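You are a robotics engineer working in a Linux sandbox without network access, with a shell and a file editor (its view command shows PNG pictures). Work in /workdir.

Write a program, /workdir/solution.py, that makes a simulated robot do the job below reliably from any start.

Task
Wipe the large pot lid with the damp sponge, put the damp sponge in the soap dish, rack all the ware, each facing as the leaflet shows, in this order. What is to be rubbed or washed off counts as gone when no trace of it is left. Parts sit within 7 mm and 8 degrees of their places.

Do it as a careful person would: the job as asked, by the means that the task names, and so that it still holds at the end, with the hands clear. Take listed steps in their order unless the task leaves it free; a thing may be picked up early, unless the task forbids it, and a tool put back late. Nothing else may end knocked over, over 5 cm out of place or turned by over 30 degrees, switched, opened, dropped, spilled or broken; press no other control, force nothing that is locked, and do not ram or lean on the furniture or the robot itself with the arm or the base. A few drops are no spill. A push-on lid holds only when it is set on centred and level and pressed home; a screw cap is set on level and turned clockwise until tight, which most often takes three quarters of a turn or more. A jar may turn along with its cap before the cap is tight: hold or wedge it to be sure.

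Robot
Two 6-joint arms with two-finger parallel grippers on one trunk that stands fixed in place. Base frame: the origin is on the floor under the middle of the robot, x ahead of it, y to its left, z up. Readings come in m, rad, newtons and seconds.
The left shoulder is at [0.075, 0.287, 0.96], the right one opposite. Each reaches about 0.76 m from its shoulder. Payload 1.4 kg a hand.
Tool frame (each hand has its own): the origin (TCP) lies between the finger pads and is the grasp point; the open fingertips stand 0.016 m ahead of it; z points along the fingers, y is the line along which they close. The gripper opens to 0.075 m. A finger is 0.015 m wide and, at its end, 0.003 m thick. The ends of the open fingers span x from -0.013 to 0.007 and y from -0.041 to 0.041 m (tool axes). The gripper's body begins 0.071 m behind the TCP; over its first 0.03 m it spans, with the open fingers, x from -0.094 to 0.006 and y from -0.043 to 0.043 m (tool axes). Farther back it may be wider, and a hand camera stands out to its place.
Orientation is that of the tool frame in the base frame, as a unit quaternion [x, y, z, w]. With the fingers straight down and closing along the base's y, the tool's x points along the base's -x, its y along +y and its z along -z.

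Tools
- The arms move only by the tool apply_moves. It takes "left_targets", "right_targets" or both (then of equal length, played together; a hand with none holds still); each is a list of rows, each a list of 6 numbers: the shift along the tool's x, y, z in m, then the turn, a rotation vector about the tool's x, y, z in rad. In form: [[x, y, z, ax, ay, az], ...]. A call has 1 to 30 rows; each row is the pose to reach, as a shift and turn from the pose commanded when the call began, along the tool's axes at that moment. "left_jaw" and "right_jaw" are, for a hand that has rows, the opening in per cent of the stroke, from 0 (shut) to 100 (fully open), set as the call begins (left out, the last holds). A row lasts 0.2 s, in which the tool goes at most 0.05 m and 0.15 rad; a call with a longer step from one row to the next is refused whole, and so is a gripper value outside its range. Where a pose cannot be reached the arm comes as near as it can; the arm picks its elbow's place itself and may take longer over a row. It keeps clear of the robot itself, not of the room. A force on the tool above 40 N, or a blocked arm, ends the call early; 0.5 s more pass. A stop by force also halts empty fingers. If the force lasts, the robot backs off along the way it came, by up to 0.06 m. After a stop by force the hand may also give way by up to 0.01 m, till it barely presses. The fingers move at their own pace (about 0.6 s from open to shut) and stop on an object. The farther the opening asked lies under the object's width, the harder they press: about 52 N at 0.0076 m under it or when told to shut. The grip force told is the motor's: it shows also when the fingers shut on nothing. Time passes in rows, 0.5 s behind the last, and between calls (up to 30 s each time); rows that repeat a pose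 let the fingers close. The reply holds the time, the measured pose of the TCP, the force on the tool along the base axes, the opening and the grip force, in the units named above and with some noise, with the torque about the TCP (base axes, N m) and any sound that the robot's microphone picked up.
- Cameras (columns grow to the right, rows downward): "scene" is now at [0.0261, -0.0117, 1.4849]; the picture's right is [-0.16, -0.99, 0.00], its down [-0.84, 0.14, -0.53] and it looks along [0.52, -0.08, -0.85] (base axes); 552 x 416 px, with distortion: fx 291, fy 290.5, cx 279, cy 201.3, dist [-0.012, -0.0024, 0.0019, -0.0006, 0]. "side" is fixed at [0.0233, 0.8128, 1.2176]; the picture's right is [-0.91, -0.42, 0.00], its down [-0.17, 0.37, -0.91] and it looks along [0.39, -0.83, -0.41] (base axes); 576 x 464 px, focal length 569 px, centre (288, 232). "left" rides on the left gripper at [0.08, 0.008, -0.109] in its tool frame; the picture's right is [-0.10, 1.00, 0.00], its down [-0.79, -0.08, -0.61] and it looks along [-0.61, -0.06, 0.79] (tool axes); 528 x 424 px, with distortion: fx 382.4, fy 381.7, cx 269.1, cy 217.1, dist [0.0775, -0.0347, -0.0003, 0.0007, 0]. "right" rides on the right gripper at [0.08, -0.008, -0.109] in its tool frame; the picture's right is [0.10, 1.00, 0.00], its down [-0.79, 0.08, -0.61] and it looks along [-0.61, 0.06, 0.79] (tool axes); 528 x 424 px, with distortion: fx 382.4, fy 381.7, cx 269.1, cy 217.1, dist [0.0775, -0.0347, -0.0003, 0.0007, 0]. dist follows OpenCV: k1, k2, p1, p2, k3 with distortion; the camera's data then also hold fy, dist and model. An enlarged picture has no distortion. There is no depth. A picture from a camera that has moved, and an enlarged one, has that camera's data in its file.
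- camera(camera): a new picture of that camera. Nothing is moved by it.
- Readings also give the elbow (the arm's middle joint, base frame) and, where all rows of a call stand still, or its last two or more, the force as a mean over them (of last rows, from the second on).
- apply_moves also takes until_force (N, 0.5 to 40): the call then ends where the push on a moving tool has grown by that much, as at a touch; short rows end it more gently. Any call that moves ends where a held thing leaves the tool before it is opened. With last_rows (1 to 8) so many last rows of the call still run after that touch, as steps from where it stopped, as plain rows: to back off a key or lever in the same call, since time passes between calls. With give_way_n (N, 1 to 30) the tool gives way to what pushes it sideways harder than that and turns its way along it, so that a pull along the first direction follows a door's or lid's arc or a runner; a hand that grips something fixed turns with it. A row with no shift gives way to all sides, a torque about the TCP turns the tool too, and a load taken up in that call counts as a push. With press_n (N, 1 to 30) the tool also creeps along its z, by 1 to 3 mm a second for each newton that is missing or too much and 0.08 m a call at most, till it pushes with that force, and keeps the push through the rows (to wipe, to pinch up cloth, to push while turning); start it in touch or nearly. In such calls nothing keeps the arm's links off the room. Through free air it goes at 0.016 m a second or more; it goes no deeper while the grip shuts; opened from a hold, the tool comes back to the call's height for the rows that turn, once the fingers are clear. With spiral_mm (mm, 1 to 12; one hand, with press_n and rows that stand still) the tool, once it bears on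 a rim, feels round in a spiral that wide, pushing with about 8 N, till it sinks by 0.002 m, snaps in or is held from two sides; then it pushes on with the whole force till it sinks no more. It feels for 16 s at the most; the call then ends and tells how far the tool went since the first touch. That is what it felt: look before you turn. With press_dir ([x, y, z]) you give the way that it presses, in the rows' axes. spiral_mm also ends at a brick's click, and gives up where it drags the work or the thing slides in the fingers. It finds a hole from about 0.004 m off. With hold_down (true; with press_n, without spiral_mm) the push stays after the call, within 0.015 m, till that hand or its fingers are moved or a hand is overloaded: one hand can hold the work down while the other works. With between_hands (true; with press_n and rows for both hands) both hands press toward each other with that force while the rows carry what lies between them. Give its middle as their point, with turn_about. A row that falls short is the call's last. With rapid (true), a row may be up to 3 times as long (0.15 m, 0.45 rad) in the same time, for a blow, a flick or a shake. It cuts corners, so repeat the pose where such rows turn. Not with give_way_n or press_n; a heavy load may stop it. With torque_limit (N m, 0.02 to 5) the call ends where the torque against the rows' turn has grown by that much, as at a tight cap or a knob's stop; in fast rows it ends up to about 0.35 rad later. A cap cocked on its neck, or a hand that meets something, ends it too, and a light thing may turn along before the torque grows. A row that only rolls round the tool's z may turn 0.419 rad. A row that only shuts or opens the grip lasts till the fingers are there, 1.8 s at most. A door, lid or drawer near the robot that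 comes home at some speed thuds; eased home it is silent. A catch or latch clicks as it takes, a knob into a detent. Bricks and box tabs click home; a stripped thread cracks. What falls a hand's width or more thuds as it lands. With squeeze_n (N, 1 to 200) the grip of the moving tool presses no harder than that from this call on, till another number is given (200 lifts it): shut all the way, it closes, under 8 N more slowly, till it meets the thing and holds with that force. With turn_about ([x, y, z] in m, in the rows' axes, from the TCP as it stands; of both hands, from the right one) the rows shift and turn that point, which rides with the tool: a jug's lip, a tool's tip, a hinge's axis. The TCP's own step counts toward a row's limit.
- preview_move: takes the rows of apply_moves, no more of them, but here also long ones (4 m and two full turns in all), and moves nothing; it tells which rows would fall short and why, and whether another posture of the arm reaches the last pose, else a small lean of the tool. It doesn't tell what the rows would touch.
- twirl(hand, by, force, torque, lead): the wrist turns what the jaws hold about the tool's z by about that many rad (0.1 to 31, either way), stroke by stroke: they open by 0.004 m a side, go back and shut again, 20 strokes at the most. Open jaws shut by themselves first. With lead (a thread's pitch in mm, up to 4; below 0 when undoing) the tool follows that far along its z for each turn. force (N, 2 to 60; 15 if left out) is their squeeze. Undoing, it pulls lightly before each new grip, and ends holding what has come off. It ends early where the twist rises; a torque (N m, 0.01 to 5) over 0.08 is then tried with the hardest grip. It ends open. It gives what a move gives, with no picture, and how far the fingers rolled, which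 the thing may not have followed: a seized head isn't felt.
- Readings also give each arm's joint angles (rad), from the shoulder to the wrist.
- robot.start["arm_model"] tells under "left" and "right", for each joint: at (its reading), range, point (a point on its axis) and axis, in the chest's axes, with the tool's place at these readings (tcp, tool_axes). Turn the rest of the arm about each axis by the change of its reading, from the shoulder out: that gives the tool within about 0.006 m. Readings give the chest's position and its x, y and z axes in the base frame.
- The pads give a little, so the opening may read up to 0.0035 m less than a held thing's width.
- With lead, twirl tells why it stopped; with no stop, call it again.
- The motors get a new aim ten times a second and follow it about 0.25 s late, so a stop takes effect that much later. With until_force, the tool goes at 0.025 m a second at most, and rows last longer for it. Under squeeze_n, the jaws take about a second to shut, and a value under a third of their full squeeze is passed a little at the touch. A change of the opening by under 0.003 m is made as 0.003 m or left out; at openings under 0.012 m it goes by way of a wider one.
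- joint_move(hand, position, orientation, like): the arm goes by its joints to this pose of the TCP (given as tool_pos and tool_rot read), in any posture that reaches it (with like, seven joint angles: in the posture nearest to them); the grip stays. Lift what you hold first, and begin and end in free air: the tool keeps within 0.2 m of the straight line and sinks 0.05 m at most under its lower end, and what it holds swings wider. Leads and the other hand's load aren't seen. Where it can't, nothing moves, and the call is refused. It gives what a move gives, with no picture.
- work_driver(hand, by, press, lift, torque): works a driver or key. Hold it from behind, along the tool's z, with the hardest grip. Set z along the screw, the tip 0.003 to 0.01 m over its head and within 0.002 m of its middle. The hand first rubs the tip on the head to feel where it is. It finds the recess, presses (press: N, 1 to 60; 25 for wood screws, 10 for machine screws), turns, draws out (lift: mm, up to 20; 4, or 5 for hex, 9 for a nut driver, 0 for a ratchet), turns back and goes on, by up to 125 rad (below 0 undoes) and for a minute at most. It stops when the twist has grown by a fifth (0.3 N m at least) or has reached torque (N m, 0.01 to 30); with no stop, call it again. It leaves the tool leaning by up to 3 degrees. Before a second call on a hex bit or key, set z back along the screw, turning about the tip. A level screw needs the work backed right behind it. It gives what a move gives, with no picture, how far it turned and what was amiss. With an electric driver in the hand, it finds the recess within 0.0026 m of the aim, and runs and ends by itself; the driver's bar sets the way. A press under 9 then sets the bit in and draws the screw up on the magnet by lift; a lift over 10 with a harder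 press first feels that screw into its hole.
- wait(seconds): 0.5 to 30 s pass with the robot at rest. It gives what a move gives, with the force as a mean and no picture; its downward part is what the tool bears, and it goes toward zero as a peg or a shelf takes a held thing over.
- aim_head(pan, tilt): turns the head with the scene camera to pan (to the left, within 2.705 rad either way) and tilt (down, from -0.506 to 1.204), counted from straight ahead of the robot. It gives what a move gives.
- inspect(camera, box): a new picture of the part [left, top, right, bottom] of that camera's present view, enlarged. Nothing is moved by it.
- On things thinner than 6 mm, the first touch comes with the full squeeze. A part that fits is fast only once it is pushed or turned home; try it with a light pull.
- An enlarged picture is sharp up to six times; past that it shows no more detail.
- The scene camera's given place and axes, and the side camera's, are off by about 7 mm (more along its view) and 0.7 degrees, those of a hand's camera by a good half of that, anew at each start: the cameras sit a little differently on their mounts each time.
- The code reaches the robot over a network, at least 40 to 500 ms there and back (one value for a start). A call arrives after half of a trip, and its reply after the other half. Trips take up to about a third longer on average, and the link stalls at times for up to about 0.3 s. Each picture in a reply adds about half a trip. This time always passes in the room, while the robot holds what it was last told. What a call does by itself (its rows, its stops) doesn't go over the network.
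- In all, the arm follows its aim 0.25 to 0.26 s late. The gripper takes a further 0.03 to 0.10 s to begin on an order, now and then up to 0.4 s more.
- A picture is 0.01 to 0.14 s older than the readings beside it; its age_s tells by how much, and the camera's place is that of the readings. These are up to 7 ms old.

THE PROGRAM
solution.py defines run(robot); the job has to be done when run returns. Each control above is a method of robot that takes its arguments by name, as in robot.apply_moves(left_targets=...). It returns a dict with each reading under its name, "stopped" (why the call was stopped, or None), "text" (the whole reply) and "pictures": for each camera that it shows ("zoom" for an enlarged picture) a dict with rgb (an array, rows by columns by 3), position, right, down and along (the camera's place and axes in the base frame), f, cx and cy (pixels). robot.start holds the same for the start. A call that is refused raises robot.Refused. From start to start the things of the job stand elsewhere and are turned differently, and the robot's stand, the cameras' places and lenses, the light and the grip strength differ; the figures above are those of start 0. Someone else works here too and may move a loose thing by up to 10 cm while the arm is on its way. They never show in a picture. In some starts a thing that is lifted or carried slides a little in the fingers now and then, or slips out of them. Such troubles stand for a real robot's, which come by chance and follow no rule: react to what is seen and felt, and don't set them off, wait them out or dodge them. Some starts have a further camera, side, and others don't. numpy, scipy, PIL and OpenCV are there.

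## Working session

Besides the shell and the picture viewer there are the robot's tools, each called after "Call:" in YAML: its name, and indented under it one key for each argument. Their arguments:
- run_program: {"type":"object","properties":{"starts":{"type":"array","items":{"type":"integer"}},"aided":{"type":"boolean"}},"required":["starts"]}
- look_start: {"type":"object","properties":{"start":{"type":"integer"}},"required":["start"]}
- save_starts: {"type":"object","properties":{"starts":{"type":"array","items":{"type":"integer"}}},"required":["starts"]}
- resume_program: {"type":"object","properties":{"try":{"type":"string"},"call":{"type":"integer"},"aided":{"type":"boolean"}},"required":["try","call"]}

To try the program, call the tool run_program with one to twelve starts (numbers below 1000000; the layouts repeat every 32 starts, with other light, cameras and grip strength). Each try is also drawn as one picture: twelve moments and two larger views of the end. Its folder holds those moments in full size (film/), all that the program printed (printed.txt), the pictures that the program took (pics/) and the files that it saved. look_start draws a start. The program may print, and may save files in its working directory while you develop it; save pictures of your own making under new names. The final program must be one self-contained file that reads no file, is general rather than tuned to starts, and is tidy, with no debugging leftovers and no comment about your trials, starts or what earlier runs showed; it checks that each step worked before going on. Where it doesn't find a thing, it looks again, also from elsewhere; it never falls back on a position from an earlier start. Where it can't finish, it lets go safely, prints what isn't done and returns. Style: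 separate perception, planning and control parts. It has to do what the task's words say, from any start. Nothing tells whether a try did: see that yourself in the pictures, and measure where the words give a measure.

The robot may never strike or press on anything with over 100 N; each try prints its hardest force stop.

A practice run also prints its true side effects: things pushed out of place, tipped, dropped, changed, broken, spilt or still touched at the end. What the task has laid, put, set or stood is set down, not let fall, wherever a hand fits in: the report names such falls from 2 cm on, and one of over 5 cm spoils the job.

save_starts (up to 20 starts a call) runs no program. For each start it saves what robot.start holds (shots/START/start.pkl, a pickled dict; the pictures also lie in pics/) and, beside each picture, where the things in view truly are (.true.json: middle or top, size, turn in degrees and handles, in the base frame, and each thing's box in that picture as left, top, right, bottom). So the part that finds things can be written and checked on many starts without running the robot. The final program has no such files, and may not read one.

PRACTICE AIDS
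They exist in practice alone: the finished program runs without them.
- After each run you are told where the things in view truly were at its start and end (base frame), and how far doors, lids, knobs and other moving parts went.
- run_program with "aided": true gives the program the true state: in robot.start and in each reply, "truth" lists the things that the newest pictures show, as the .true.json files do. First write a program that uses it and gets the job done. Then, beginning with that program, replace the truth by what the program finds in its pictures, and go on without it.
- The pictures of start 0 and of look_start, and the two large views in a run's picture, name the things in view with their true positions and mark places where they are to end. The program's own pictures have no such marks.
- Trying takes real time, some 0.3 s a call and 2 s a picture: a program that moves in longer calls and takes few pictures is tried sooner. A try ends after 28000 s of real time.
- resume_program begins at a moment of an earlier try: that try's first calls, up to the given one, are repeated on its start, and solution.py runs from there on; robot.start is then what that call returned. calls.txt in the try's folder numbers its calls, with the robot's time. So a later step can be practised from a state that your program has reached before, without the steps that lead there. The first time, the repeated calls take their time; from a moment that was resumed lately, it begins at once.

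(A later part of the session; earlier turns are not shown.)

```bash
cd /workdir && ls && cat build.sh && wc -l src/*.py && ls runs | tail -5
```

```text
__pycache__
build.sh
dev
m.sh
pics
runs
shots
solution.py
src
start0
#!/bin/bash
# build.sh [experiment.py] : joins src/*.py into solution.py; with an experiment the TRACE lines stay in
cd /workdir; cat src/*.py | grep -v '^ *TRACE(' > dev/sol.py; cp dev/sol.py solution.py
if [ -n "$1" ]; then cat src/*.py dev/debug.py "$1" > solution.py; fi
python3 -m py_compile solution.py
   153 src/00_geometry.py
   251 src/10_models.py
   329 src/20_camera.py
   239 src/30_things.py
   131 src/40_kinematics.py
   141 src/50_planning.py
   151 src/60_grasps.py
   315 src/65_strategy.py
   121 src/70_control.py
   175 src/80_workplace.py
   196 src/85_steps.py
   215 src/90_job.py
  2417 total
045_start122
045_start98
045_start99
046_start99
tmp
```

```bash
cd /workdir && cat src/00_geometry.py src/10_models.py
```

```text
"""Wipe the large pot lid, put the sponge in the soap dish and load the dish drainer.

Parts: geometry, models of the things, perception, kinematics and calibration,
planning, control, and the job itself.  The world frame is the robot's base frame
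as the scene camera sees it, lowered so that the table top is z = 0.
"""
from copy import copy
from dataclasses import dataclass, replace
from functools import cache, cached_property, reduce

import cv2
import numpy as np
from scipy.spatial.transform import Rotation

# ======================================================================================
# Geometry
# ======================================================================================

X, Y, Z = np.eye(3)
HANDS = ("left", "right")


class Trouble(Exception):
    """A step did not work out as planned."""


def pose(rotation=None, position=(0.0, 0.0, 0.0)):
    """Homogeneous transforms; both arguments may be stacks."""
    rotation = np.eye(3) if rotation is None else np.asarray(rotation, float)
    position = np.asarray(position, float)
    out = np.zeros(np.broadcast_shapes(rotation.shape[:-2], position.shape[:-1]) + (4, 4))
    out[..., :3, :3], out[..., :3, 3], out[..., 3, 3] = rotation, position, 1.0
    return out


def shift(x, y, z):
    return pose(None, np.stack(np.broadcast_arrays(x, y, z), -1))


def matrix(rotvec):
    rotvec = np.asarray(rotvec, float)
    return Rotation.from_rotvec(rotvec.reshape(-1, 3)).as_matrix().reshape(rotvec.shape + (3,))


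def rotvec(rotation):
    return Rotation.from_matrix(rotation.reshape(-1, 3, 3)).as_rotvec().reshape(rotation.shape[:-1])


def spin(axis, angle):
    return pose(matrix(np.multiply.outer(angle, axis)))


def inverse(T):
    back = np.swapaxes(T[..., :3, :3], -1, -2)
    return pose(back, -(back @ T[..., :3, 3:])[..., 0])


def carried(T, points):
    """The points (n, 3) moved by each of the transforms."""
    return np.asarray(points) @ np.swapaxes(T[..., :3, :3], -1, -2) + T[..., None, :3, 3]


def nudged(T, step):
    """T shifted by step[:3] and turned about its own origin by step[3:], in the outer axes."""
    step = np.asarray(step, float)
    return pose(matrix(step[..., 3:]) @ T[..., :3, :3], T[..., :3, 3] + step[..., :3])


def gap(A, B):
    """The step that nudges B onto A."""
    turn = rotvec(A[..., :3, :3] @ np.swapaxes(B[..., :3, :3], -1, -2))
    return np.concatenate([A[..., :3, 3] - B[..., :3, 3], turn], -1)


def between(A, B, count):
    """Poses on the straight way from A (left out) to B."""
    return nudged(A, np.multiply.outer(np.arange(1, count + 1) / count, gap(B, A)))


def norm(v):
    return np.sqrt(np.einsum("...i,...i->...", v, v))


def heading(T):
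    return np.arctan2(T[..., 1, 0], T[..., 0, 0])


def angle_between(a, b):
    return np.arccos(np.clip((a * b).sum(-1) / (norm(a) * norm(b)), -1.0, 1.0))


def degrees(first, last, step):
    return np.radians(np.arange(first, last + 1e-6, step))


def tool_pose(position, yaw=0.0, lean=0.0, roll=0.0):
    """Fingers down, then leaning by `lean` toward the heading `yaw`, rolled about themselves."""
    down = pose(np.diag([-1.0, 1.0, -1.0]))
    return pose(None, position) @ spin(Z, yaw) @ spin(-Y, lean) @ down @ spin(Z, roll)


def corners(xs, ys, zs):
    return np.array([[x, y, z] for x in xs for y in ys for z in zs], float)


def circle(radius, z=0.0, count=32, centre=(0.0, 0.0)):
    a = np.arange(count) * 2 * np.pi / count
    return np.c_[centre[0] + radius * np.cos(a), centre[1] + radius * np.sin(a), np.full(count, z)]


def rod(a, b, radius):
    a, b = np.array(a, float), np.array(b, float)
    u = np.cross(b - a, [0.3, 0.5, 0.8])
    v = np.cross(b - a, u)
    ring = circle(radius, 0.0, 12)[:, :2] @ np.array([u / norm(u), v / norm(v)])
    return np.vstack([a + ring, b + ring])


@dataclass
class Solid:
    """A box (three half sizes) or a cylinder about z (radius, half height) at a pose."""
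    at: np.ndarray
    half: tuple

    def moved(self, T):
        return Solid(T @ self.at, self.half)

    def distance(self, points):
        x, y, z = (points @ axis - self.at[:3, 3] @ axis for axis in self.at[:3, :3].T)
        beyond = [np.abs(c) - h for c, h in zip((x, y, z) if len(self.half) == 3 else (np.sqrt(x * x + y * y), z), self.half)]
        return np.sqrt(sum(np.maximum(d, 0.0) ** 2 for d in beyond)) + np.minimum(reduce(np.maximum, beyond), 0.0)

    @cached_property
    def bounds(self):
        reach = np.abs(self.at[:3, :3]) @ np.r_[self.half[0], self.half][-3:]
        return self.at[:3, 3] - reach, self.at[:3, 3] + reach

    def hull(self):
        h = self.half
        if len(h) == 2:
            return carried(self.at, np.vstack([circle(h[0], -h[1], 24), circle(h[0], h[1], 24)]))
        return carried(self.at, corners((-h[0], h[0]), (-h[1], h[1]), (-h[2], h[2])))


def block(xs, ys, zs):
    spans = np.array([xs, ys, zs], float)
    return Solid(pose(None, spans.mean(1)), tuple(np.abs(spans[:, 1] - spans[:, 0]) / 2))


def drum(radius, low, high, centre=(0.0, 0.0)):
    return Solid(shift(centre[0], centre[1], (low + high) / 2), (radius, (high - low) / 2))


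# ======================================================================================
# Models: the drainer, the ware and the hand (m)
# ======================================================================================

# The drainer's frame: origin on the table under its middle, x toward the large lid's slot,
# y toward the wire slots.
TRAY_X, TRAY_Y, TRAY_FLOOR, TRAY_WALL = 0.139, 0.222, 0.0153, 0.0472
SLOT_Y, WIRE_Z, WIRE_RADIUS = 0.121, 0.0629, 0.0021
SLOTS = ((0.1251, 0.1015, 0.093), (0.0641, 0.0384, 0.078), (-0.0011, -0.0247, 0.078),
         (-0.0513, -0.0749, 0.078), (-0.1015, -0.1251, 0.078))  # rear wire, front wire, half length
PEG_YS = (-0.0209, -0.0981, -0.1753)
TALL_PEG, SHORT_PEG = (0.0, 0.022, 0.0071, 0.0653), (-0.0925, 0.0255, 0.012, 0.0374)  # x, foot, tip, top
RING_AT, RING_RADIUS, RING_TOP = (0.0922, -0.0981), 0.0336, 0.0444


def drainer_white_parts():
    """The drainer's white pieces, each as the corners of a convex body."""
    parts = []
    for k, (rear, front, half) in enumerate(SLOTS):
        for side in (-1, 1):
            bend = [(0.0, WIRE_Z), (half - 0.007, WIRE_Z), (half - 0.002, WIRE_Z - 0.002),
                    (half, WIRE_Z - 0.007), (half, TRAY_FLOOR)]
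            for x in (rear, front):
                way = [(x, SLOT_Y + side * y, z) for y, z in bend]
                parts += [rod(a, b, WIRE_RADIUS) for a, b in zip(way, way[1:])]
            if k + 1 < len(SLOTS):
                for y in (SLOT_Y + side * 0.016, SLOT_Y + side * 0.048):
                    parts.append(rod((front, y, WIRE_Z), (SLOTS[k + 1][0], y, WIRE_Z), WIRE_RADIUS))
    for x, foot, tip, top in (TALL_PEG, SHORT_PEG):
        fin = np.vstack([corners((-foot, foot), (-0.0014, 0.0014), (TRAY_FLOOR, TRAY_FLOOR + 0.0045)),
                         corners((-tip, tip), (-0.0014, 0.0014), (top,))])
        parts += [carried(shift(x, y, 0.0) @ spin(Z, a), fin) for y in PEG_YS for a in (-np.pi / 4, np.pi / 4)]
    parts.append(np.vstack([circle(RING_RADIUS, z, 32, RING_AT) for z in (TRAY_FLOOR, RING_TOP)]))
    parts += [corners((0.0, x), (y, y - np.sign(y) * 0.003), (TRAY_FLOOR, TRAY_WALL))
              for x in (-TRAY_X, TRAY_X) for y in (-TRAY_Y, TRAY_Y)]
    return parts


SKIM = 0.008  # floors count as this much lower, because fingertips are meant to come close to them
DRAINER_WHITE = drainer_white_parts()
DRAINER_DARK = [corners((x, x + 2 * TRAY_X / 3), (y, y + TRAY_Y / 2), (TRAY_FLOOR,))
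                for x in np.arange(3) * 2 * TRAY_X / 3 - TRAY_X for y in np.arange(4) * TRAY_Y / 2 - TRAY_Y]
DRAINER_SOLIDS = (
    [block((-TRAY_X, TRAY_X), (-TRAY_Y, TRAY_Y), (0.0, TRAY_FLOOR - SKIM)),
     block((-0.127, 0.127), (SLOT_Y - 0.08, SLOT_Y + 0.08), (0.0, WIRE_Z + WIRE_RADIUS)),
     block((0.099, 0.127), (SLOT_Y - 0.095, SLOT_Y + 0.095), (0.0, WIRE_Z + WIRE_RADIUS)),
     drum(RING_RADIUS, 0.0, RING_TOP, RING_AT)]
    + [block((s * TRAY_X, s * (TRAY_X - 0.003)), (-TRAY_Y, TRAY_Y), (0.0, 0.025)) for s in (-1, 1)]
    + [block((-TRAY_X, TRAY_X), (s * TRAY_Y, s * (TRAY_Y - 0.003)), (0.0, TRAY_WALL)) for s in (-1, 1)]
    + [drum((foot + 2 * tip) / 3, 0.0, top, (x, y)) for x, foot, tip, top in (TALL_PEG, SHORT_PEG) for y in PEG_YS])

KNOB_RADIUS, KNOB_LOW, KNOB_TOP = 0.015, 0.025, 0.037
PLATE_RADIUS, PLATE_HEIGHT, FLANGE_Z = 0.0697, 0.015, 0.0137
DOME_RADIUS, DOME_TOP = 0.205, 0.0157
SPONGE_SIZE, DISH_SIZE, DISH_FLOOR = (0.085, 0.0555, 0.028), (0.119, 0.085, 0.016), 0.0035


@dataclass(eq=False)
class Kind:
    """A sort of thing; its frame is on the table under its middle, as it lies at the start.

    solids: its bulk.  parts: convex bodies that give its outline.  lines: closed edges
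    that show within the outline from above.  tint: the name of its colour, at the height `height`.
    """
    name: str
    count: int
    radius: float
    height: float
    tint: str
    solids: list
    parts: list
    lines: list
    round: bool = True


def turned(*profile):
    return np.vstack([circle(radius, z, 48) for radius, z in profile])


def oblong(x, y, z, corner):
    ring = circle(corner, z, 16)
    return ring + np.sign(circle(1.0, 0.0, 16) @ matrix(0.01 * Z).T) * [x / 2 - corner, y / 2 - corner, 0.0]


def lid_kind(name, radius):
    solids = [drum(radius, 0.0, 0.003), drum(radius - 0.015, 0.0, 0.01), drum(radius * 0.55, 0.0, 0.015),
              drum(KNOB_RADIUS, 0.0, KNOB_TOP)]
    parts = [turned((radius, 0.0012)), turned((radius - 0.008, 0.0012), (0.55 * radius, 0.011), (0.015, 0.0155)),
             turned((KNOB_RADIUS, KNOB_LOW), (KNOB_RADIUS, KNOB_TOP))]
    return Kind(name, 1, radius, KNOB_TOP, "black", solids, parts, [turned((radius - 0.008, 0.0012))])


def cup_kind(name, count, foot, top, height, tint):
    solids = [drum(foot, 0.0, height / 2), drum((foot + 2 * top) / 3, 0.0, height)]
    return Kind(name, count, max(foot, top), height, tint, solids, [turned((foot, 0.0), (top, height))],
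                [turned((top, height)), turned((foot, 0.0))])


def box_kind(name, size, corner, tint, hollow=False):
    x, y, z = size
    solids = [block((-x / 2, x / 2), (-y / 2, y / 2), (0.0, DISH_FLOOR if hollow else z))]
    for s in (-1, 1) if hollow else ():
        solids += [block((s * x / 2, s * (x / 2 - 0.002)), (-y / 2, y / 2), (0.0, z)),
                   block((-x / 2, x / 2), (s * y / 2, s * (y / 2 - 0.002)), (0.0, z))]
    rims = [oblong(x, y, z, corner)] + [oblong(x - 0.006, y - 0.006, z, corner)] * hollow
    return Kind(name, 1, np.hypot(x, y) / 2, z, tint, solids, [np.vstack([oblong(x, y, 0.0, corner), rims[0]])], rims, False)


LARGE_LID, SMALL_LID = lid_kind("large lid", 0.085), lid_kind("small lid", 0.07)
PLATE = Kind("plate", 3, PLATE_RADIUS, PLATE_HEIGHT, "any",
             [drum(0.055, 0.0, PLATE_HEIGHT), drum(PLATE_RADIUS, 0.01, PLATE_HEIGHT)],
             [turned((PLATE_RADIUS, 0.0147), (0.061, 0.0125)), turned((0.0505, 0.0), (0.061, 0.0125))],
             [turned((0.0607, 0.0131)), turned((0.0503, 0.0013))])
TUMBLER = cup_kind("tumbler", 3, 0.0293, 0.0243, 0.084, "steel")
BOWL = cup_kind("bowl", 3, 0.0327, 0.0285, 0.0343, "steel")
CADDY = cup_kind("cutlery cup", 1, 0.0275, 0.0285, 0.09, "teal")
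SPONGE = box_kind("sponge", SPONGE_SIZE, 0.009, "green")
DISH = box_kind("soap dish", DISH_SIZE, 0.001, "pink or green", hollow=True)
CUPS = (TUMBLER, BOWL, CADDY)
WARE = (LARGE_LID, SMALL_LID, PLATE) + CUPS
KINDS = (SPONGE, DISH) + WARE


def on_side(cup, headings):
    """Poses of a cup that lies on the table with its middle over the origin and its top toward these headings."""
    top, foot = (line[0, 0] for line in cup.lines)
    return spin(Z, headings) @ shift(-cup.height / 2, 0.0, 0.0) @ spin(Y, np.pi / 2 + (foot - top) / cup.height) @ shift(-foot, 0.0, 0.0)


def toppled(at):
    return at[2, 2] < 0.6


@dataclass(eq=False)
class Thing:
    """A thing and its pose in the world; `seat` is the place in the drainer that it has been put in, perhaps askew.

    It is astray if it has fallen over, or onto something.
    """
    kind: Kind
    at: np.ndarray
    seat: "Seat" = None
    askew: bool = False
    astray: bool = False

    @property
    def solids(self):
        return [solid.moved(self.at) for solid in self.kind.solids]

    @property
    def parts(self):
        return [carried(self.at, part) for part in self.kind.parts]


def missing_from(things):
    """The kind of each thing of the job that is not among these."""
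    return [kind for kind in KINDS for _ in range(kind.count - sum(thing.kind is kind for thing in things))]


@dataclass(eq=False)
class Seat:
    """A pose that a thing is to take; `ridge` is the height of what surrounds it or goes into it there.

    host: the loose thing that bears it there.  rest: in the drainer, the pose that it settles in when let go.
    """
    kind: Kind
    at: np.ndarray
    ridge: float = 0.0
    any_way_round: bool = True
    host: Thing = None
    rest: np.ndarray = None

    @property
    def racked(self):
        return self.rest is not None


def seats_in(drainer):
    """Where the leaflet wants the ware, in its order.  Lids and plates sink against the front wires of their slots."""
    places = []
    for kind, (rear, _, _) in zip((LARGE_LID, SMALL_LID, PLATE, PLATE, PLATE), SLOTS):
        foot = shift(rear - 0.0045, SLOT_Y, 0.019)
        upright = shift(0.0, 0.0, kind.radius) @ (spin(Y, np.pi / 2) @ shift(0.0, 0.0, -FLANGE_Z) if kind is PLATE else spin(-Y, np.pi / 2))
        places.append((kind, foot @ upright, WIRE_Z, foot @ shift(0.002, 0.0, -0.0015) @ spin(-Y, np.radians(6)) @ upright))
    for kind, (x, _, _, top) in ((TUMBLER, TALL_PEG), (BOWL, SHORT_PEG)):
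        places += [(kind, shift(x, y, TRAY_FLOOR), top, shift(x, y, TRAY_FLOOR)) for y in PEG_YS]
    places.append((CADDY, shift(*RING_AT, TRAY_FLOOR), RING_TOP, shift(*RING_AT, TRAY_FLOOR)))
    return [Seat(kind, drainer @ at, ridge, rest=drainer @ rest) for kind, at, ridge, rest in places]


def seat_in_dish(dish):
    return Seat(SPONGE, dish.at @ shift(0.0, 0.0, DISH_FLOOR), dish.kind.height, host=dish)


def lies_in(sponge, dish):
    outline_ = carried(inverse(dish.at) @ sponge.at, sponge.kind.lines[0])
    return bool((np.abs(outline_[:, :2]) < np.array(DISH_SIZE[:2]) / 2).all())


def is_centred(sponge, dish):
    relative = inverse(dish.at) @ sponge.at
    return norm(relative[:2, 3]) < 0.0055 and abs(relative[1, 0]) < 0.1 and not sponge.astray


def sponge_on_dome(angles, slope):
    """Poses of the sponge, in the large lid's frame, that lie on the dome with one end toward the knob."""
    return (shift(0.0, 0.0, DOME_TOP - DOME_RADIUS) @ spin(Z, angles) @ spin(Y, slope)
            @ shift(0.064 - DOME_RADIUS * slope, 0.0, DOME_RADIUS) @ spin(Z, np.pi))


def seat_on_dome(lid, facing):
    """The sponge at rest on the large lid and the table, on the side of the heading `facing`."""
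    return Seat(SPONGE, pose(None, lid.at[:3, 3]) @ sponge_on_dome(facing, np.radians(10)), KNOB_TOP, host=lid)


STROKE, FINGER_TIP, PINCH = 0.075, 0.016, shift(0.0, 0.0, 0.012)
FINGER_SECTIONS = ((0.016, -0.006, 0.003), (0.008, -0.012, 0.0042), (0.0, -0.018, 0.0055), (-0.016, -0.031, 0.008),
                   (-0.026, -0.05, 0.013), (-0.036, -0.068, 0.018), (-0.048, -0.095, 0.022),
                   (-0.06, -0.095, 0.024), (-0.072, -0.095, 0.024))  # z, x of the slanted edge, thickness


def fingertip_parts(opening):
    """The last 32 mm of both fingers, as the hand's camera sees them."""
    h = opening / 2
    return [np.array([[0.0054, s * h, 0.016], [-0.0056, s * h, 0.016], [-0.0292, s * h, -0.016], [0.007, s * h, -0.016],
                      [0.0054, s * (h + 0.0029), 0.017], [0.007, s * (h + 0.0079), -0.016]]) for s in (-1, 1)]


def hand_parts(opening):
    """Convex pieces of the fingers and the palm."""
    parts = [corners((-0.096, 0.006), (-0.043, 0.043), (-0.058, -0.09))]
    for s in (-1, 1):
        slabs = [corners((x, 0.007), (s * opening / 2, s * (opening / 2 + t)), (z,)) for z, x, t in FINGER_SECTIONS]
        parts += [np.vstack(slabs[:4]), np.vstack(slabs[3:])]
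    return parts


@cache
def hand_points(opening):
    """Points on the surface of the hand with its camera, in the tool frame."""
    points = [corners(np.linspace(x, 0.007, 2 + int((0.007 - x) / 0.02)), (s * opening / 2, s * (opening / 2 + t)), (z,))
              for z, x, t in FINGER_SECTIONS for s in (-1, 1)]
    points += [[x, 0.0, z] for z, x, _ in FINGER_SECTIONS[4:7]]
    points.append(corners(np.linspace(-0.096, 0.005, 5), np.linspace(-0.043, 0.043, 5), (-0.061, -0.09)))
    points += [circle(0.031, z, 8, (-0.045, 0.0)) for z in (-0.11, -0.135, -0.16, -0.18, -0.2)]
    points.append(corners(np.linspace(0.0, 0.075, 6), (0.0,), (-0.118, -0.128)))
    points.append(corners((0.071, 0.105), (-0.021, 0.0, 0.021), (-0.121,)))
    points.append(corners((0.088,), (-0.021, 0.0, 0.021), (-0.104, -0.138)))
    return np.vstack(points + [corners((-0.096,), (-0.022, 0.022), (-0.112,))])
```

```bash
cd /workdir && cat src/50_planning.py src/60_grasps.py
```

```text
# ======================================================================================
# Planning: clearance, reach and routes
# ======================================================================================

LINK_RADIUS, FAR = 0.036, 0.046
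TRUNK = ([block((-0.4, 0.158), (-0.46, 0.46), (0.0, 0.863)), drum(0.05, 0.8, 1.6)]
         + [drum(0.055, 0.8, 1.0, arm_root(hand)[:2]) for hand in HANDS])  # deck, mast and the arms' feet, in the base frame


def clearance(points, solids, far=FAR):
    """The least distance of each set of points (..., n, 3) from the solids, up to `far`."""
    sets = points.reshape((-1,) + points.shape[-2:])
    columns, least = np.ascontiguousarray(sets.swapaxes(1, 2)), np.full(len(sets), far)
    low, high = np.reshape([solid.bounds for solid in solids], (-1, 2, 1, 3)).swapaxes(0, 1)
    apart = norm(np.maximum(np.maximum(low - columns.max(2), columns.min(2) - high), 0.0))
    for k in np.flatnonzero((apart < far).any(1)):
        near = apart[k] < least
        least[near] = np.minimum(least[near], solids[k].distance(sets[near].reshape(-1, 3)).reshape(-1, sets.shape[1]).min(1))
    return least.reshape(points.shape[:-2])


def off_segment(points, a, b):
    """The least distance of each set of points from its segment."""
    points, along = points - a[..., None, :], (b - a)[..., None, :]
    share = np.clip(points @ along.swapaxes(-1, -2) / norm(along)[..., None] ** 2, 0.0, 1.0)
    return norm(points - share * along).min(-1)


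def link(a, b):
    axis = np.cross(Z, b - a)
    return Solid(pose(matrix(axis / max(norm(axis), 1e-9) * angle_between(Z, b - a)), (a + b) / 2),
                 (LINK_RADIUS, norm(b - a) / 2 + LINK_RADIUS))


def arm_solids(calibration, q, opening):
    shoulder, elbow, wrist, tool = arm_frames(calibration.hand, calibration.true_joints(q))
    solids = [link(shoulder, elbow), link(elbow, wrist[:3, 3]), link(wrist[:3, 3], tool[:3, 3] - tool[:3, :3] @ WRIST_TO_TOOL)]
    hand = [block((-0.096, 0.006), (-0.043, 0.043), (-0.09, -0.058)), block((-0.096, -0.013), (-0.032, 0.032), (-0.2, -0.09)),
            block((-0.013, 0.105), (-0.022, 0.022), (-0.14, -0.104))]
    for (front, _, _), (back, x, thickness) in zip(FINGER_SECTIONS[::2], FINGER_SECTIONS[2::2]):
        hand.append(block((x, 0.007), (-opening / 2 - thickness, opening / 2 + thickness), (back, front)))
    return [s.moved(calibration.foot()) for s in solids + [s.moved(tool) for s in hand]]


class Planner:
    """Reach, clearance and routes for one arm among given solids; mishaps are tool poses at which something failed."""

    def __init__(self, calibration, solids, mishaps=()):
        self.calibration, self.solids, self.mishaps = calibration, solids, mishaps
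        self.random = np.random.default_rng(0)

    def ease(self, T):
        """How far tool poses lie within the arm's limits (rad; below zero is out of reach)."""
        q, spare = self.calibration.joints(T)
        bend = np.sign(spare) * np.sqrt(15.0 * np.abs(spare)) - 0.2
        wrist = np.pi / 2 - 0.12 - np.abs(q[..., 4] - np.pi / 2)
        return np.minimum(np.minimum(q - LIMITS[:, 0], LIMITS[:, 1] - q).min(-1) - 0.02, np.minimum(bend, wrist))

    def room_at(self, q, body, far=FAR):
        """The clearance of the arm and of `body` (points in the tool frame) at joint readings.

        The robot shuns its own trunk by what it reads, so the pose as read has to be clear of that too.
        """
        shoulder, elbow, wrist, tool = arm_frames(self.calibration.hand, self.calibration.true_joints(q))
        foot, wrist, points = self.calibration.foot(), wrist[..., :3, 3], carried(tool, body)
        knuckle = tool[..., :3, 3] - tool[..., :3, :3] @ WRIST_TO_TOOL
        spine = np.stack([wrist + share * (elbow - wrist) for share in (0.0, 0.15, 0.3, 0.5)]
                         + [knuckle, (wrist + knuckle) / 2], -2)
        front = points[..., body[:, 2] > -0.15, :]
        own = np.minimum(off_segment(front, shoulder, elbow) - 0.06, off_segment(front, elbow, wrist) - 0.04)
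        return np.minimum.reduce([clearance(carried(foot, points), self.solids, far), np.where(own < 0, own, far),
                                  clearance(carried(foot, spine), self.solids, far + LINK_RADIUS) - LINK_RADIUS,
                                  clearance(carried(forward(self.calibration.hand, q), body), TRUNK, far)])

    def room(self, T, body, far=FAR):
        return self.room_at(self.calibration.joints(T)[0], body, far)

    def route(self, start, goal, body):
        """Corner points in joint space of a short way that keeps its distance."""
        ends = np.array([start, goal])
        margins = np.minimum(self.room_at(ends, body), 0.03)
        tools = self.calibration.tool(ends)
        lifted = [[q for q, T in zip(self.calibration.joints(raised)[0], raised) if self.ease(T) > 0] + [end]
                  for end, tool in zip(ends, tools)
                  for raised in [np.array([shift(0.0, 0.0, up) @ tool @ shift(0.0, 0.0, -back)
                                           for up in (0.03, 0.07, 0.12) for back in (0.0, 0.05)])]]
        for count, spread, tipping in ((1, 0.0, 0.0), (30, 0.02, 0.0), (40, 0.2, 0.0), (80, 0.4, 0.3), (160, 0.7, 1.0), (300, 0.9, 1.0)):
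            first, last = (np.array(qs)[self.random.integers(len(qs), size=count)] if spread else end[None]
                           for qs, end in zip(lifted, ends))
            detour = spread * self.random.normal(size=(count, 6)) * [0.5, 0.7, 0.7, tipping, tipping, tipping]
            detour[:, 3] -= detour[:, 1] + detour[:, 2]
            middle = np.clip((first + last) / 2 + detour, *EASY_LIMITS.T)
            ways = np.stack(np.broadcast_arrays(start, first, middle if spread else (first + last) / 2, last, goal), 1)
            for way in ways[np.argsort(norm(np.diff(ways, axis=1)).sum(1))]:
                qs = np.vstack([start, subdivided(self.calibration.hand, way, 0.02, 0.08)])
                moved = np.r_[0.0, np.cumsum(norm(np.diff(self.calibration.tool(qs)[:, :3, 3], axis=0)))]
                needed = np.minimum(np.minimum(margins[0] + 0.15 * moved, margins[1] + 0.15 * (moved[-1] - moved)), 0.03) - 0.004
                if all((self.room_at(qs[part], body) > needed[part]).all() for part in (np.s_[::4], np.s_[:])):
                    return way
        raise Trouble("no clear way for the arm")


def subdivided(hand, way, length, angle):
    """Joint readings along a way (its start left out) in steps of at most this length and angle."""
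    out = []
    for a, b in zip(way, way[1:]):
        probe = forward(hand, np.linspace(a, b, 9))
        steps = gap(probe[1:], probe[:-1]) * 8
        count = max(norm(steps[:, :3]).max() / length, norm(steps[:, 3:]).max() / angle, np.abs(b - a).max() / angle)
        out += list(np.linspace(a, b, int(np.ceil(count)) + 1)[1:])
    return np.array(out or [way[-1]])


def viewpoints(planner, aims, margin):
    """Tool poses, within reach and clear by the margin, from which the hand's camera looks down at one of the aims."""
    n, draw = 4000, planner.random.uniform
    tools = tool_pose(np.zeros(3), draw(-1.6, 1.6, n), draw(-0.5, 0.9, n), draw(-1.9, 1.9, n))
    cameras = tools @ planner.calibration.mount()
    sight = cameras[:, :3, 2] - 0.25 * cameras[:, :3, 1]
    tools[:, :3, 3] = planner.random.choice(aims, n) - sight * draw(0.2, 0.36, (n, 1)) - cameras[:, :3, 3]
    tools = tools[(sight[:, 2] < -0.5) & (planner.ease(tools) > 0.05)]
    return tools[planner.room(tools, hand_points(STROKE)) > margin] if len(tools) else tools


def loftiest(planner, tools):
    """The one of these tool poses that has the camera highest, with little roll of the wrist."""
    heights = (tools @ planner.calibration.mount())[:, 2, 3]
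    return tools[np.argmax(heights - 0.05 * np.abs(planner.calibration.joints(tools)[0][:, 5]))]


def looking_pose(planner, drainer, visited):
    """A tool pose with a good view of the drainer, in a posture unlike those visited."""
    aims = carried(drainer, corners(np.linspace(-0.06, 0.03, 8), np.linspace(-0.06, 0.1, 12), (0.04,)))
    tools = viewpoints(planner, aims, 0.045 if len(visited) < 2 else 0.035)
    if not len(tools):
        raise Trouble("there is no place from which to look at the drainer")
    if not visited:
        return loftiest(planner, tools)
    return tools[norm((planner.calibration.joints(tools)[0][:, None] - visited) * [3, 2, 1.5, 1, 1, 0.6]).min(1).argmax()]


# ======================================================================================
# Planning: grasps and the ways into the seats
# ======================================================================================

LOOK_BACK, NEAR_BACK, ENTRY_BACK, LOOK_HEIGHT, LIFT = 0.11, 0.04, 0.022, 0.105, 0.06


@dataclass
class Handling:
    """How a kind of thing is taken; grasps and holds are tool poses in the thing's frame."""
    grasps: np.ndarray  # as the fingers shut
    holds: np.ndarray  # once the thing hangs in them
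    costs: np.ndarray
    jaw: float  # the opening on the way in
    widths: tuple  # the openings that tell that it is held
    release: float  # the opening that lets it go, at least
    squeeze: float
    bite: float = 0.0  # the least opening at which the first touch is deep enough


def from_above(heights, leans, best, *rest):
    """Grasps that pinch a thing's axis at these heights, the lower the better, with the hand leaning by these degrees."""
    heights, leans = (grid.ravel() for grid in np.meshgrid(heights, leans, indexing="ij"))
    grasps = tool_pose(np.outer(heights, Z), 0.0, np.radians(leans)) @ shift(0.0, 0.0, -0.006)
    return Handling(grasps, grasps, np.abs(leans - best) / 90 + 150 * (heights - heights.min()), *rest)


def by_flange():
    """A plate is pinched by its flange from the side; as it is lifted it lines up with the fingers."""
    tips, rolls = shift(0.0, 0.0, -FINGER_TIP), np.tile([-np.pi / 2, np.pi / 2], 3)
    slopes = np.repeat(np.radians([27, 30, 33]), 2)
    return Handling(tool_pose((-0.0585, 0.0, 0.0117), 0.0, np.pi / 2 - slopes, rolls) @ tips,
                    tool_pose((-0.0615, 0.0, FLANGE_Z), 0.0, np.pi / 2, rolls) @ tips,
                    np.repeat([0.0, 0.35, 1.0], 2), 0.017, (0.0008, 0.009), 0.012, 50.0, 0.005)


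LEANS = range(-20, 61, 10)
BY_KNOB = from_above(0.031, (-39, -35, -30, -25, 0, 20, 35, 45, 52, 58), -35, 0.06, (0.024, 0.034), 0.046, 50.0)
HANDLING = {SPONGE: from_above((0.02, 0.03), range(-20, 41, 10), 0, STROKE, (0.015, 0.06), 0.064, 10.0),
            LARGE_LID: BY_KNOB, SMALL_LID: BY_KNOB, PLATE: by_flange(),
            TUMBLER: from_above(0.064, LEANS, 15, STROKE, (0.043, 0.06), 0.062, 15.0),
            BOWL: from_above(0.021, LEANS, 15, STROKE, (0.052, 0.067), 0.069, 15.0),
            CADDY: from_above(0.072, LEANS, 15, STROKE, (0.047, 0.06), 0.066, 40.0)}


def from_all_round(cup, near_top, near_foot):
    """Grasps for a cup that has fallen over."""
    leans = np.array([*range(-70, 71, 10), *range(90, 271, 15)])
    grasps = tool_pose(np.outer(np.where(leans < 90, near_top, near_foot), Z), 0.0, np.radians(leans)) @ shift(0.0, 0.0, -0.004)
    return replace(HANDLING[cup], grasps=grasps, holds=grasps, costs=np.zeros(len(leans)))


RIGHTING = {TUMBLER: from_all_round(TUMBLER, 0.058, 0.03), BOWL: from_all_round(BOWL, 0.02, 0.015),
            CADDY: from_all_round(CADDY, 0.064, 0.03)}


def spins_of(kind):
    """The turns about its own axis that leave a thing as it is."""
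    return spin(Z, degrees(0, 355, 7.5 if kind.round else 180))


def ways_to_take(grasps):
    """For each grasp the tool poses from which to look, halfway, near, about to close in, at the thing, half lifted and lifted.

    Fingers that stand one above the other close in along the table.
    """
    back, along = grasps @ shift(0.0, 0.0, -LOOK_BACK), grasps[..., :3, 2]
    lowest = carried(back, hand_points(0.03))[..., 2].min(-1)
    look, near = shift(0.0, 0.0, np.maximum(LOOK_HEIGHT - lowest, 0.0)) @ back, grasps @ shift(0.0, 0.0, -NEAR_BACK)
    entry = pose(None, -ENTRY_BACK * np.where(np.abs(grasps[..., 2:3, 1]) > 0.5, along * [1, 1, 0], along)) @ grasps
    return np.stack([look, (look + near) / 2, near, entry, grasps, shift(0.0, 0.0, LIFT / 2) @ grasps, shift(0.0, 0.0, LIFT) @ grasps], -3)


def ways_to_stand(seat, holds):
    """Tool poses (hovering, lined up, seated, withdrawn) that stand a held thing on a seat, and their costs."""
    seated, above = seat.at @ holds[:, None], seat.ridge - seat.at[2, 3]
    ways = [shift(0.0, 0.0, above + 0.04) @ seated, shift(0.0, 0.0, above + 0.015) @ seated, seated, seated @ shift(0.0, 0.0, -0.06)]
    return np.stack(ways, 2), 0.0


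def ways_to_lay(seat, holds):
    """The same for a plate on the table: the hand slopes, so the far edge comes down first and the plate turns in the fingers."""
    tips = holds @ shift(0.0, 0.0, FINGER_TIP)
    tilts, axes = np.radians(28) + np.arcsin(tips[:, 2, 2]), np.cross(Z, tips[:, :3, 2])
    seated = seat.at @ nudged(tips, np.c_[0 * axes, axes * (tilts / norm(axes))[:, None]]) @ shift(0.0, 0.0, -FINGER_TIP)
    touching = shift(0.0, 0.0, -carried(seated @ inverse(holds), np.vstack(PLATE.parts))[..., 2].min(-1)) @ seated
    withdrawn = pose(None, -0.03 * seated[:, :3, 2] * [1.0, 1.0, 0.2]) @ seated
    return np.stack([shift(0.0, 0.0, 0.04) @ touching, shift(0.0, 0.0, 0.015) @ touching, touching, seated, withdrawn], 1)[:, None], 0.0


def ways_to_ring(seat, holds):
    """The same for the cutlery cup: tipped toward the hand, it dips the low edge of its foot into the ring and slides home.

    Where the reach is short, it goes all the way down tipped, and rights itself.
    """
    outward = (holds[:, None, :3, 2] - holds[:, None, :3, 0]) * [1, 1, 0]
    outward, last = outward / norm(outward)[..., None], degrees(0, 12, 6)

    def tipped(angles, out, up):
        rise = np.outer(up + seat.kind.radius * np.sin(angles), Z)
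        return seat.at @ pose(matrix(np.cross(outward, Z) * angles[:, None]), out * outward + rise) @ holds[:, None]

    first, above, seated = np.full(len(last), np.radians(13)), seat.ridge - seat.at[2, 3], tipped(last, 0.0, 0.0)
    ways = [tipped(first, 0.005, above + 0.04), tipped(first, 0.005, above + 0.012), tipped(first, 0.005, above - 0.008),
            tipped(first, -0.008, above - 0.011), tipped((first + last) / 2, -0.004, above - 0.02), seated, seated @ shift(0.0, 0.0, -0.06)]
    return np.stack(ways, 2), 6 * last


def ways_to_slot(seat, holds):
    """The same for a lid or plate: its rim dips between the wires, moves up to the rear one and goes down.

    Where the reach is short, it leans; a plate then goes as deep as the slot lets it, and for the rest turns in the fingers.
    """
    flange = seat.at @ shift(0.0, 0.0, FLANGE_Z if seat.kind is PLATE else 0.0)
    rear, foot = flange[:3, 2] * (1 if seat.kind is PLATE else -1), pose(None, flange[:3, 3] - seat.kind.radius * Z)
    leans, axis, depth = degrees(3, 21 if seat.kind is PLATE else 9, 3), np.cross(rear, Z), WIRE_Z - foot[2, 3]
    play = np.minimum(leans, np.radians(6 if seat.kind is PLATE else 9))

    def leaning(angles, down=depth, across=0.0):
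        return (pose(None, np.multiply.outer(depth - down, Z) + across * rear) @ foot @ spin(axis, angles) @ inverse(foot)
                @ seat.at @ holds[:, None])

    seated = nudged(leaning(play) @ PINCH, np.outer(leans - play, np.r_[0, 0, 0, axis])) @ inverse(PINCH)
    free = np.clip(0.005 / np.tan(leans), 0.017, depth - 0.008)
    ways = [leaning(leans, down, -0.006) for down in (-0.046, -0.016, 0.01)]
    ways += [leaning(leans, np.minimum(free, 0.022)), leaning(leans, free), seated, seated @ shift(0.0, 0.0, -0.05)]
    return np.stack(ways, 2), 2 * (leans - leans[0]) + 3 * (leans - play)


def merits(planner, ways, opening):
    """How good each way is, up to 3, by reach, clearance and past failures; minus infinity where it cannot be gone."""
    ease, body, ample = planner.ease(ways).min(-1), hand_points(opening), 0.018
    room = np.where(ease > 0, ample, 0.0)
    for stretch in (ways[..., -3:, :, :], ways[..., :-3, :, :]):
        if stretch[room > 0.002].size:
            room[room > 0.002] = np.minimum(room[room > 0.002], planner.room(stretch[room > 0.002], body, ample).min(-1))
    failures = sum((norm(((ways - T) * [0.04, 0.04, 0.04, 1.0]).reshape(ways.shape[:-2] + (16,))) < 0.012).any(-1) for T in planner.mishaps)
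    return np.where(room > 0.002, np.minimum(ease / 0.3, 1.0) + 2 * room / ample - 0.6 * failures, -np.inf)


def ways_to_seat(planner, seat, holds):
    """For each hold, the merit and the tool poses of the best way to bring the thing to its seat."""
    if seat.any_way_round:
        scores, ways = ways_to_seat(planner, replace(seat, any_way_round=False), spins_of(seat.kind) @ holds[0])
        return np.full(len(holds), scores.max()), [ways[scores.argmax()]] * len(holds)
    plain = ways_to_lay if seat.kind is PLATE else ways_to_stand
    ways, costs = {WIRE_Z: ways_to_slot, RING_TOP: ways_to_ring}.get(seat.ridge, plain)(seat, holds)
    scores = merits(planner, ways, HANDLING[seat.kind].release) - costs
    return scores.max(1), ways[np.arange(len(holds)), scores.argmax(1)]
```

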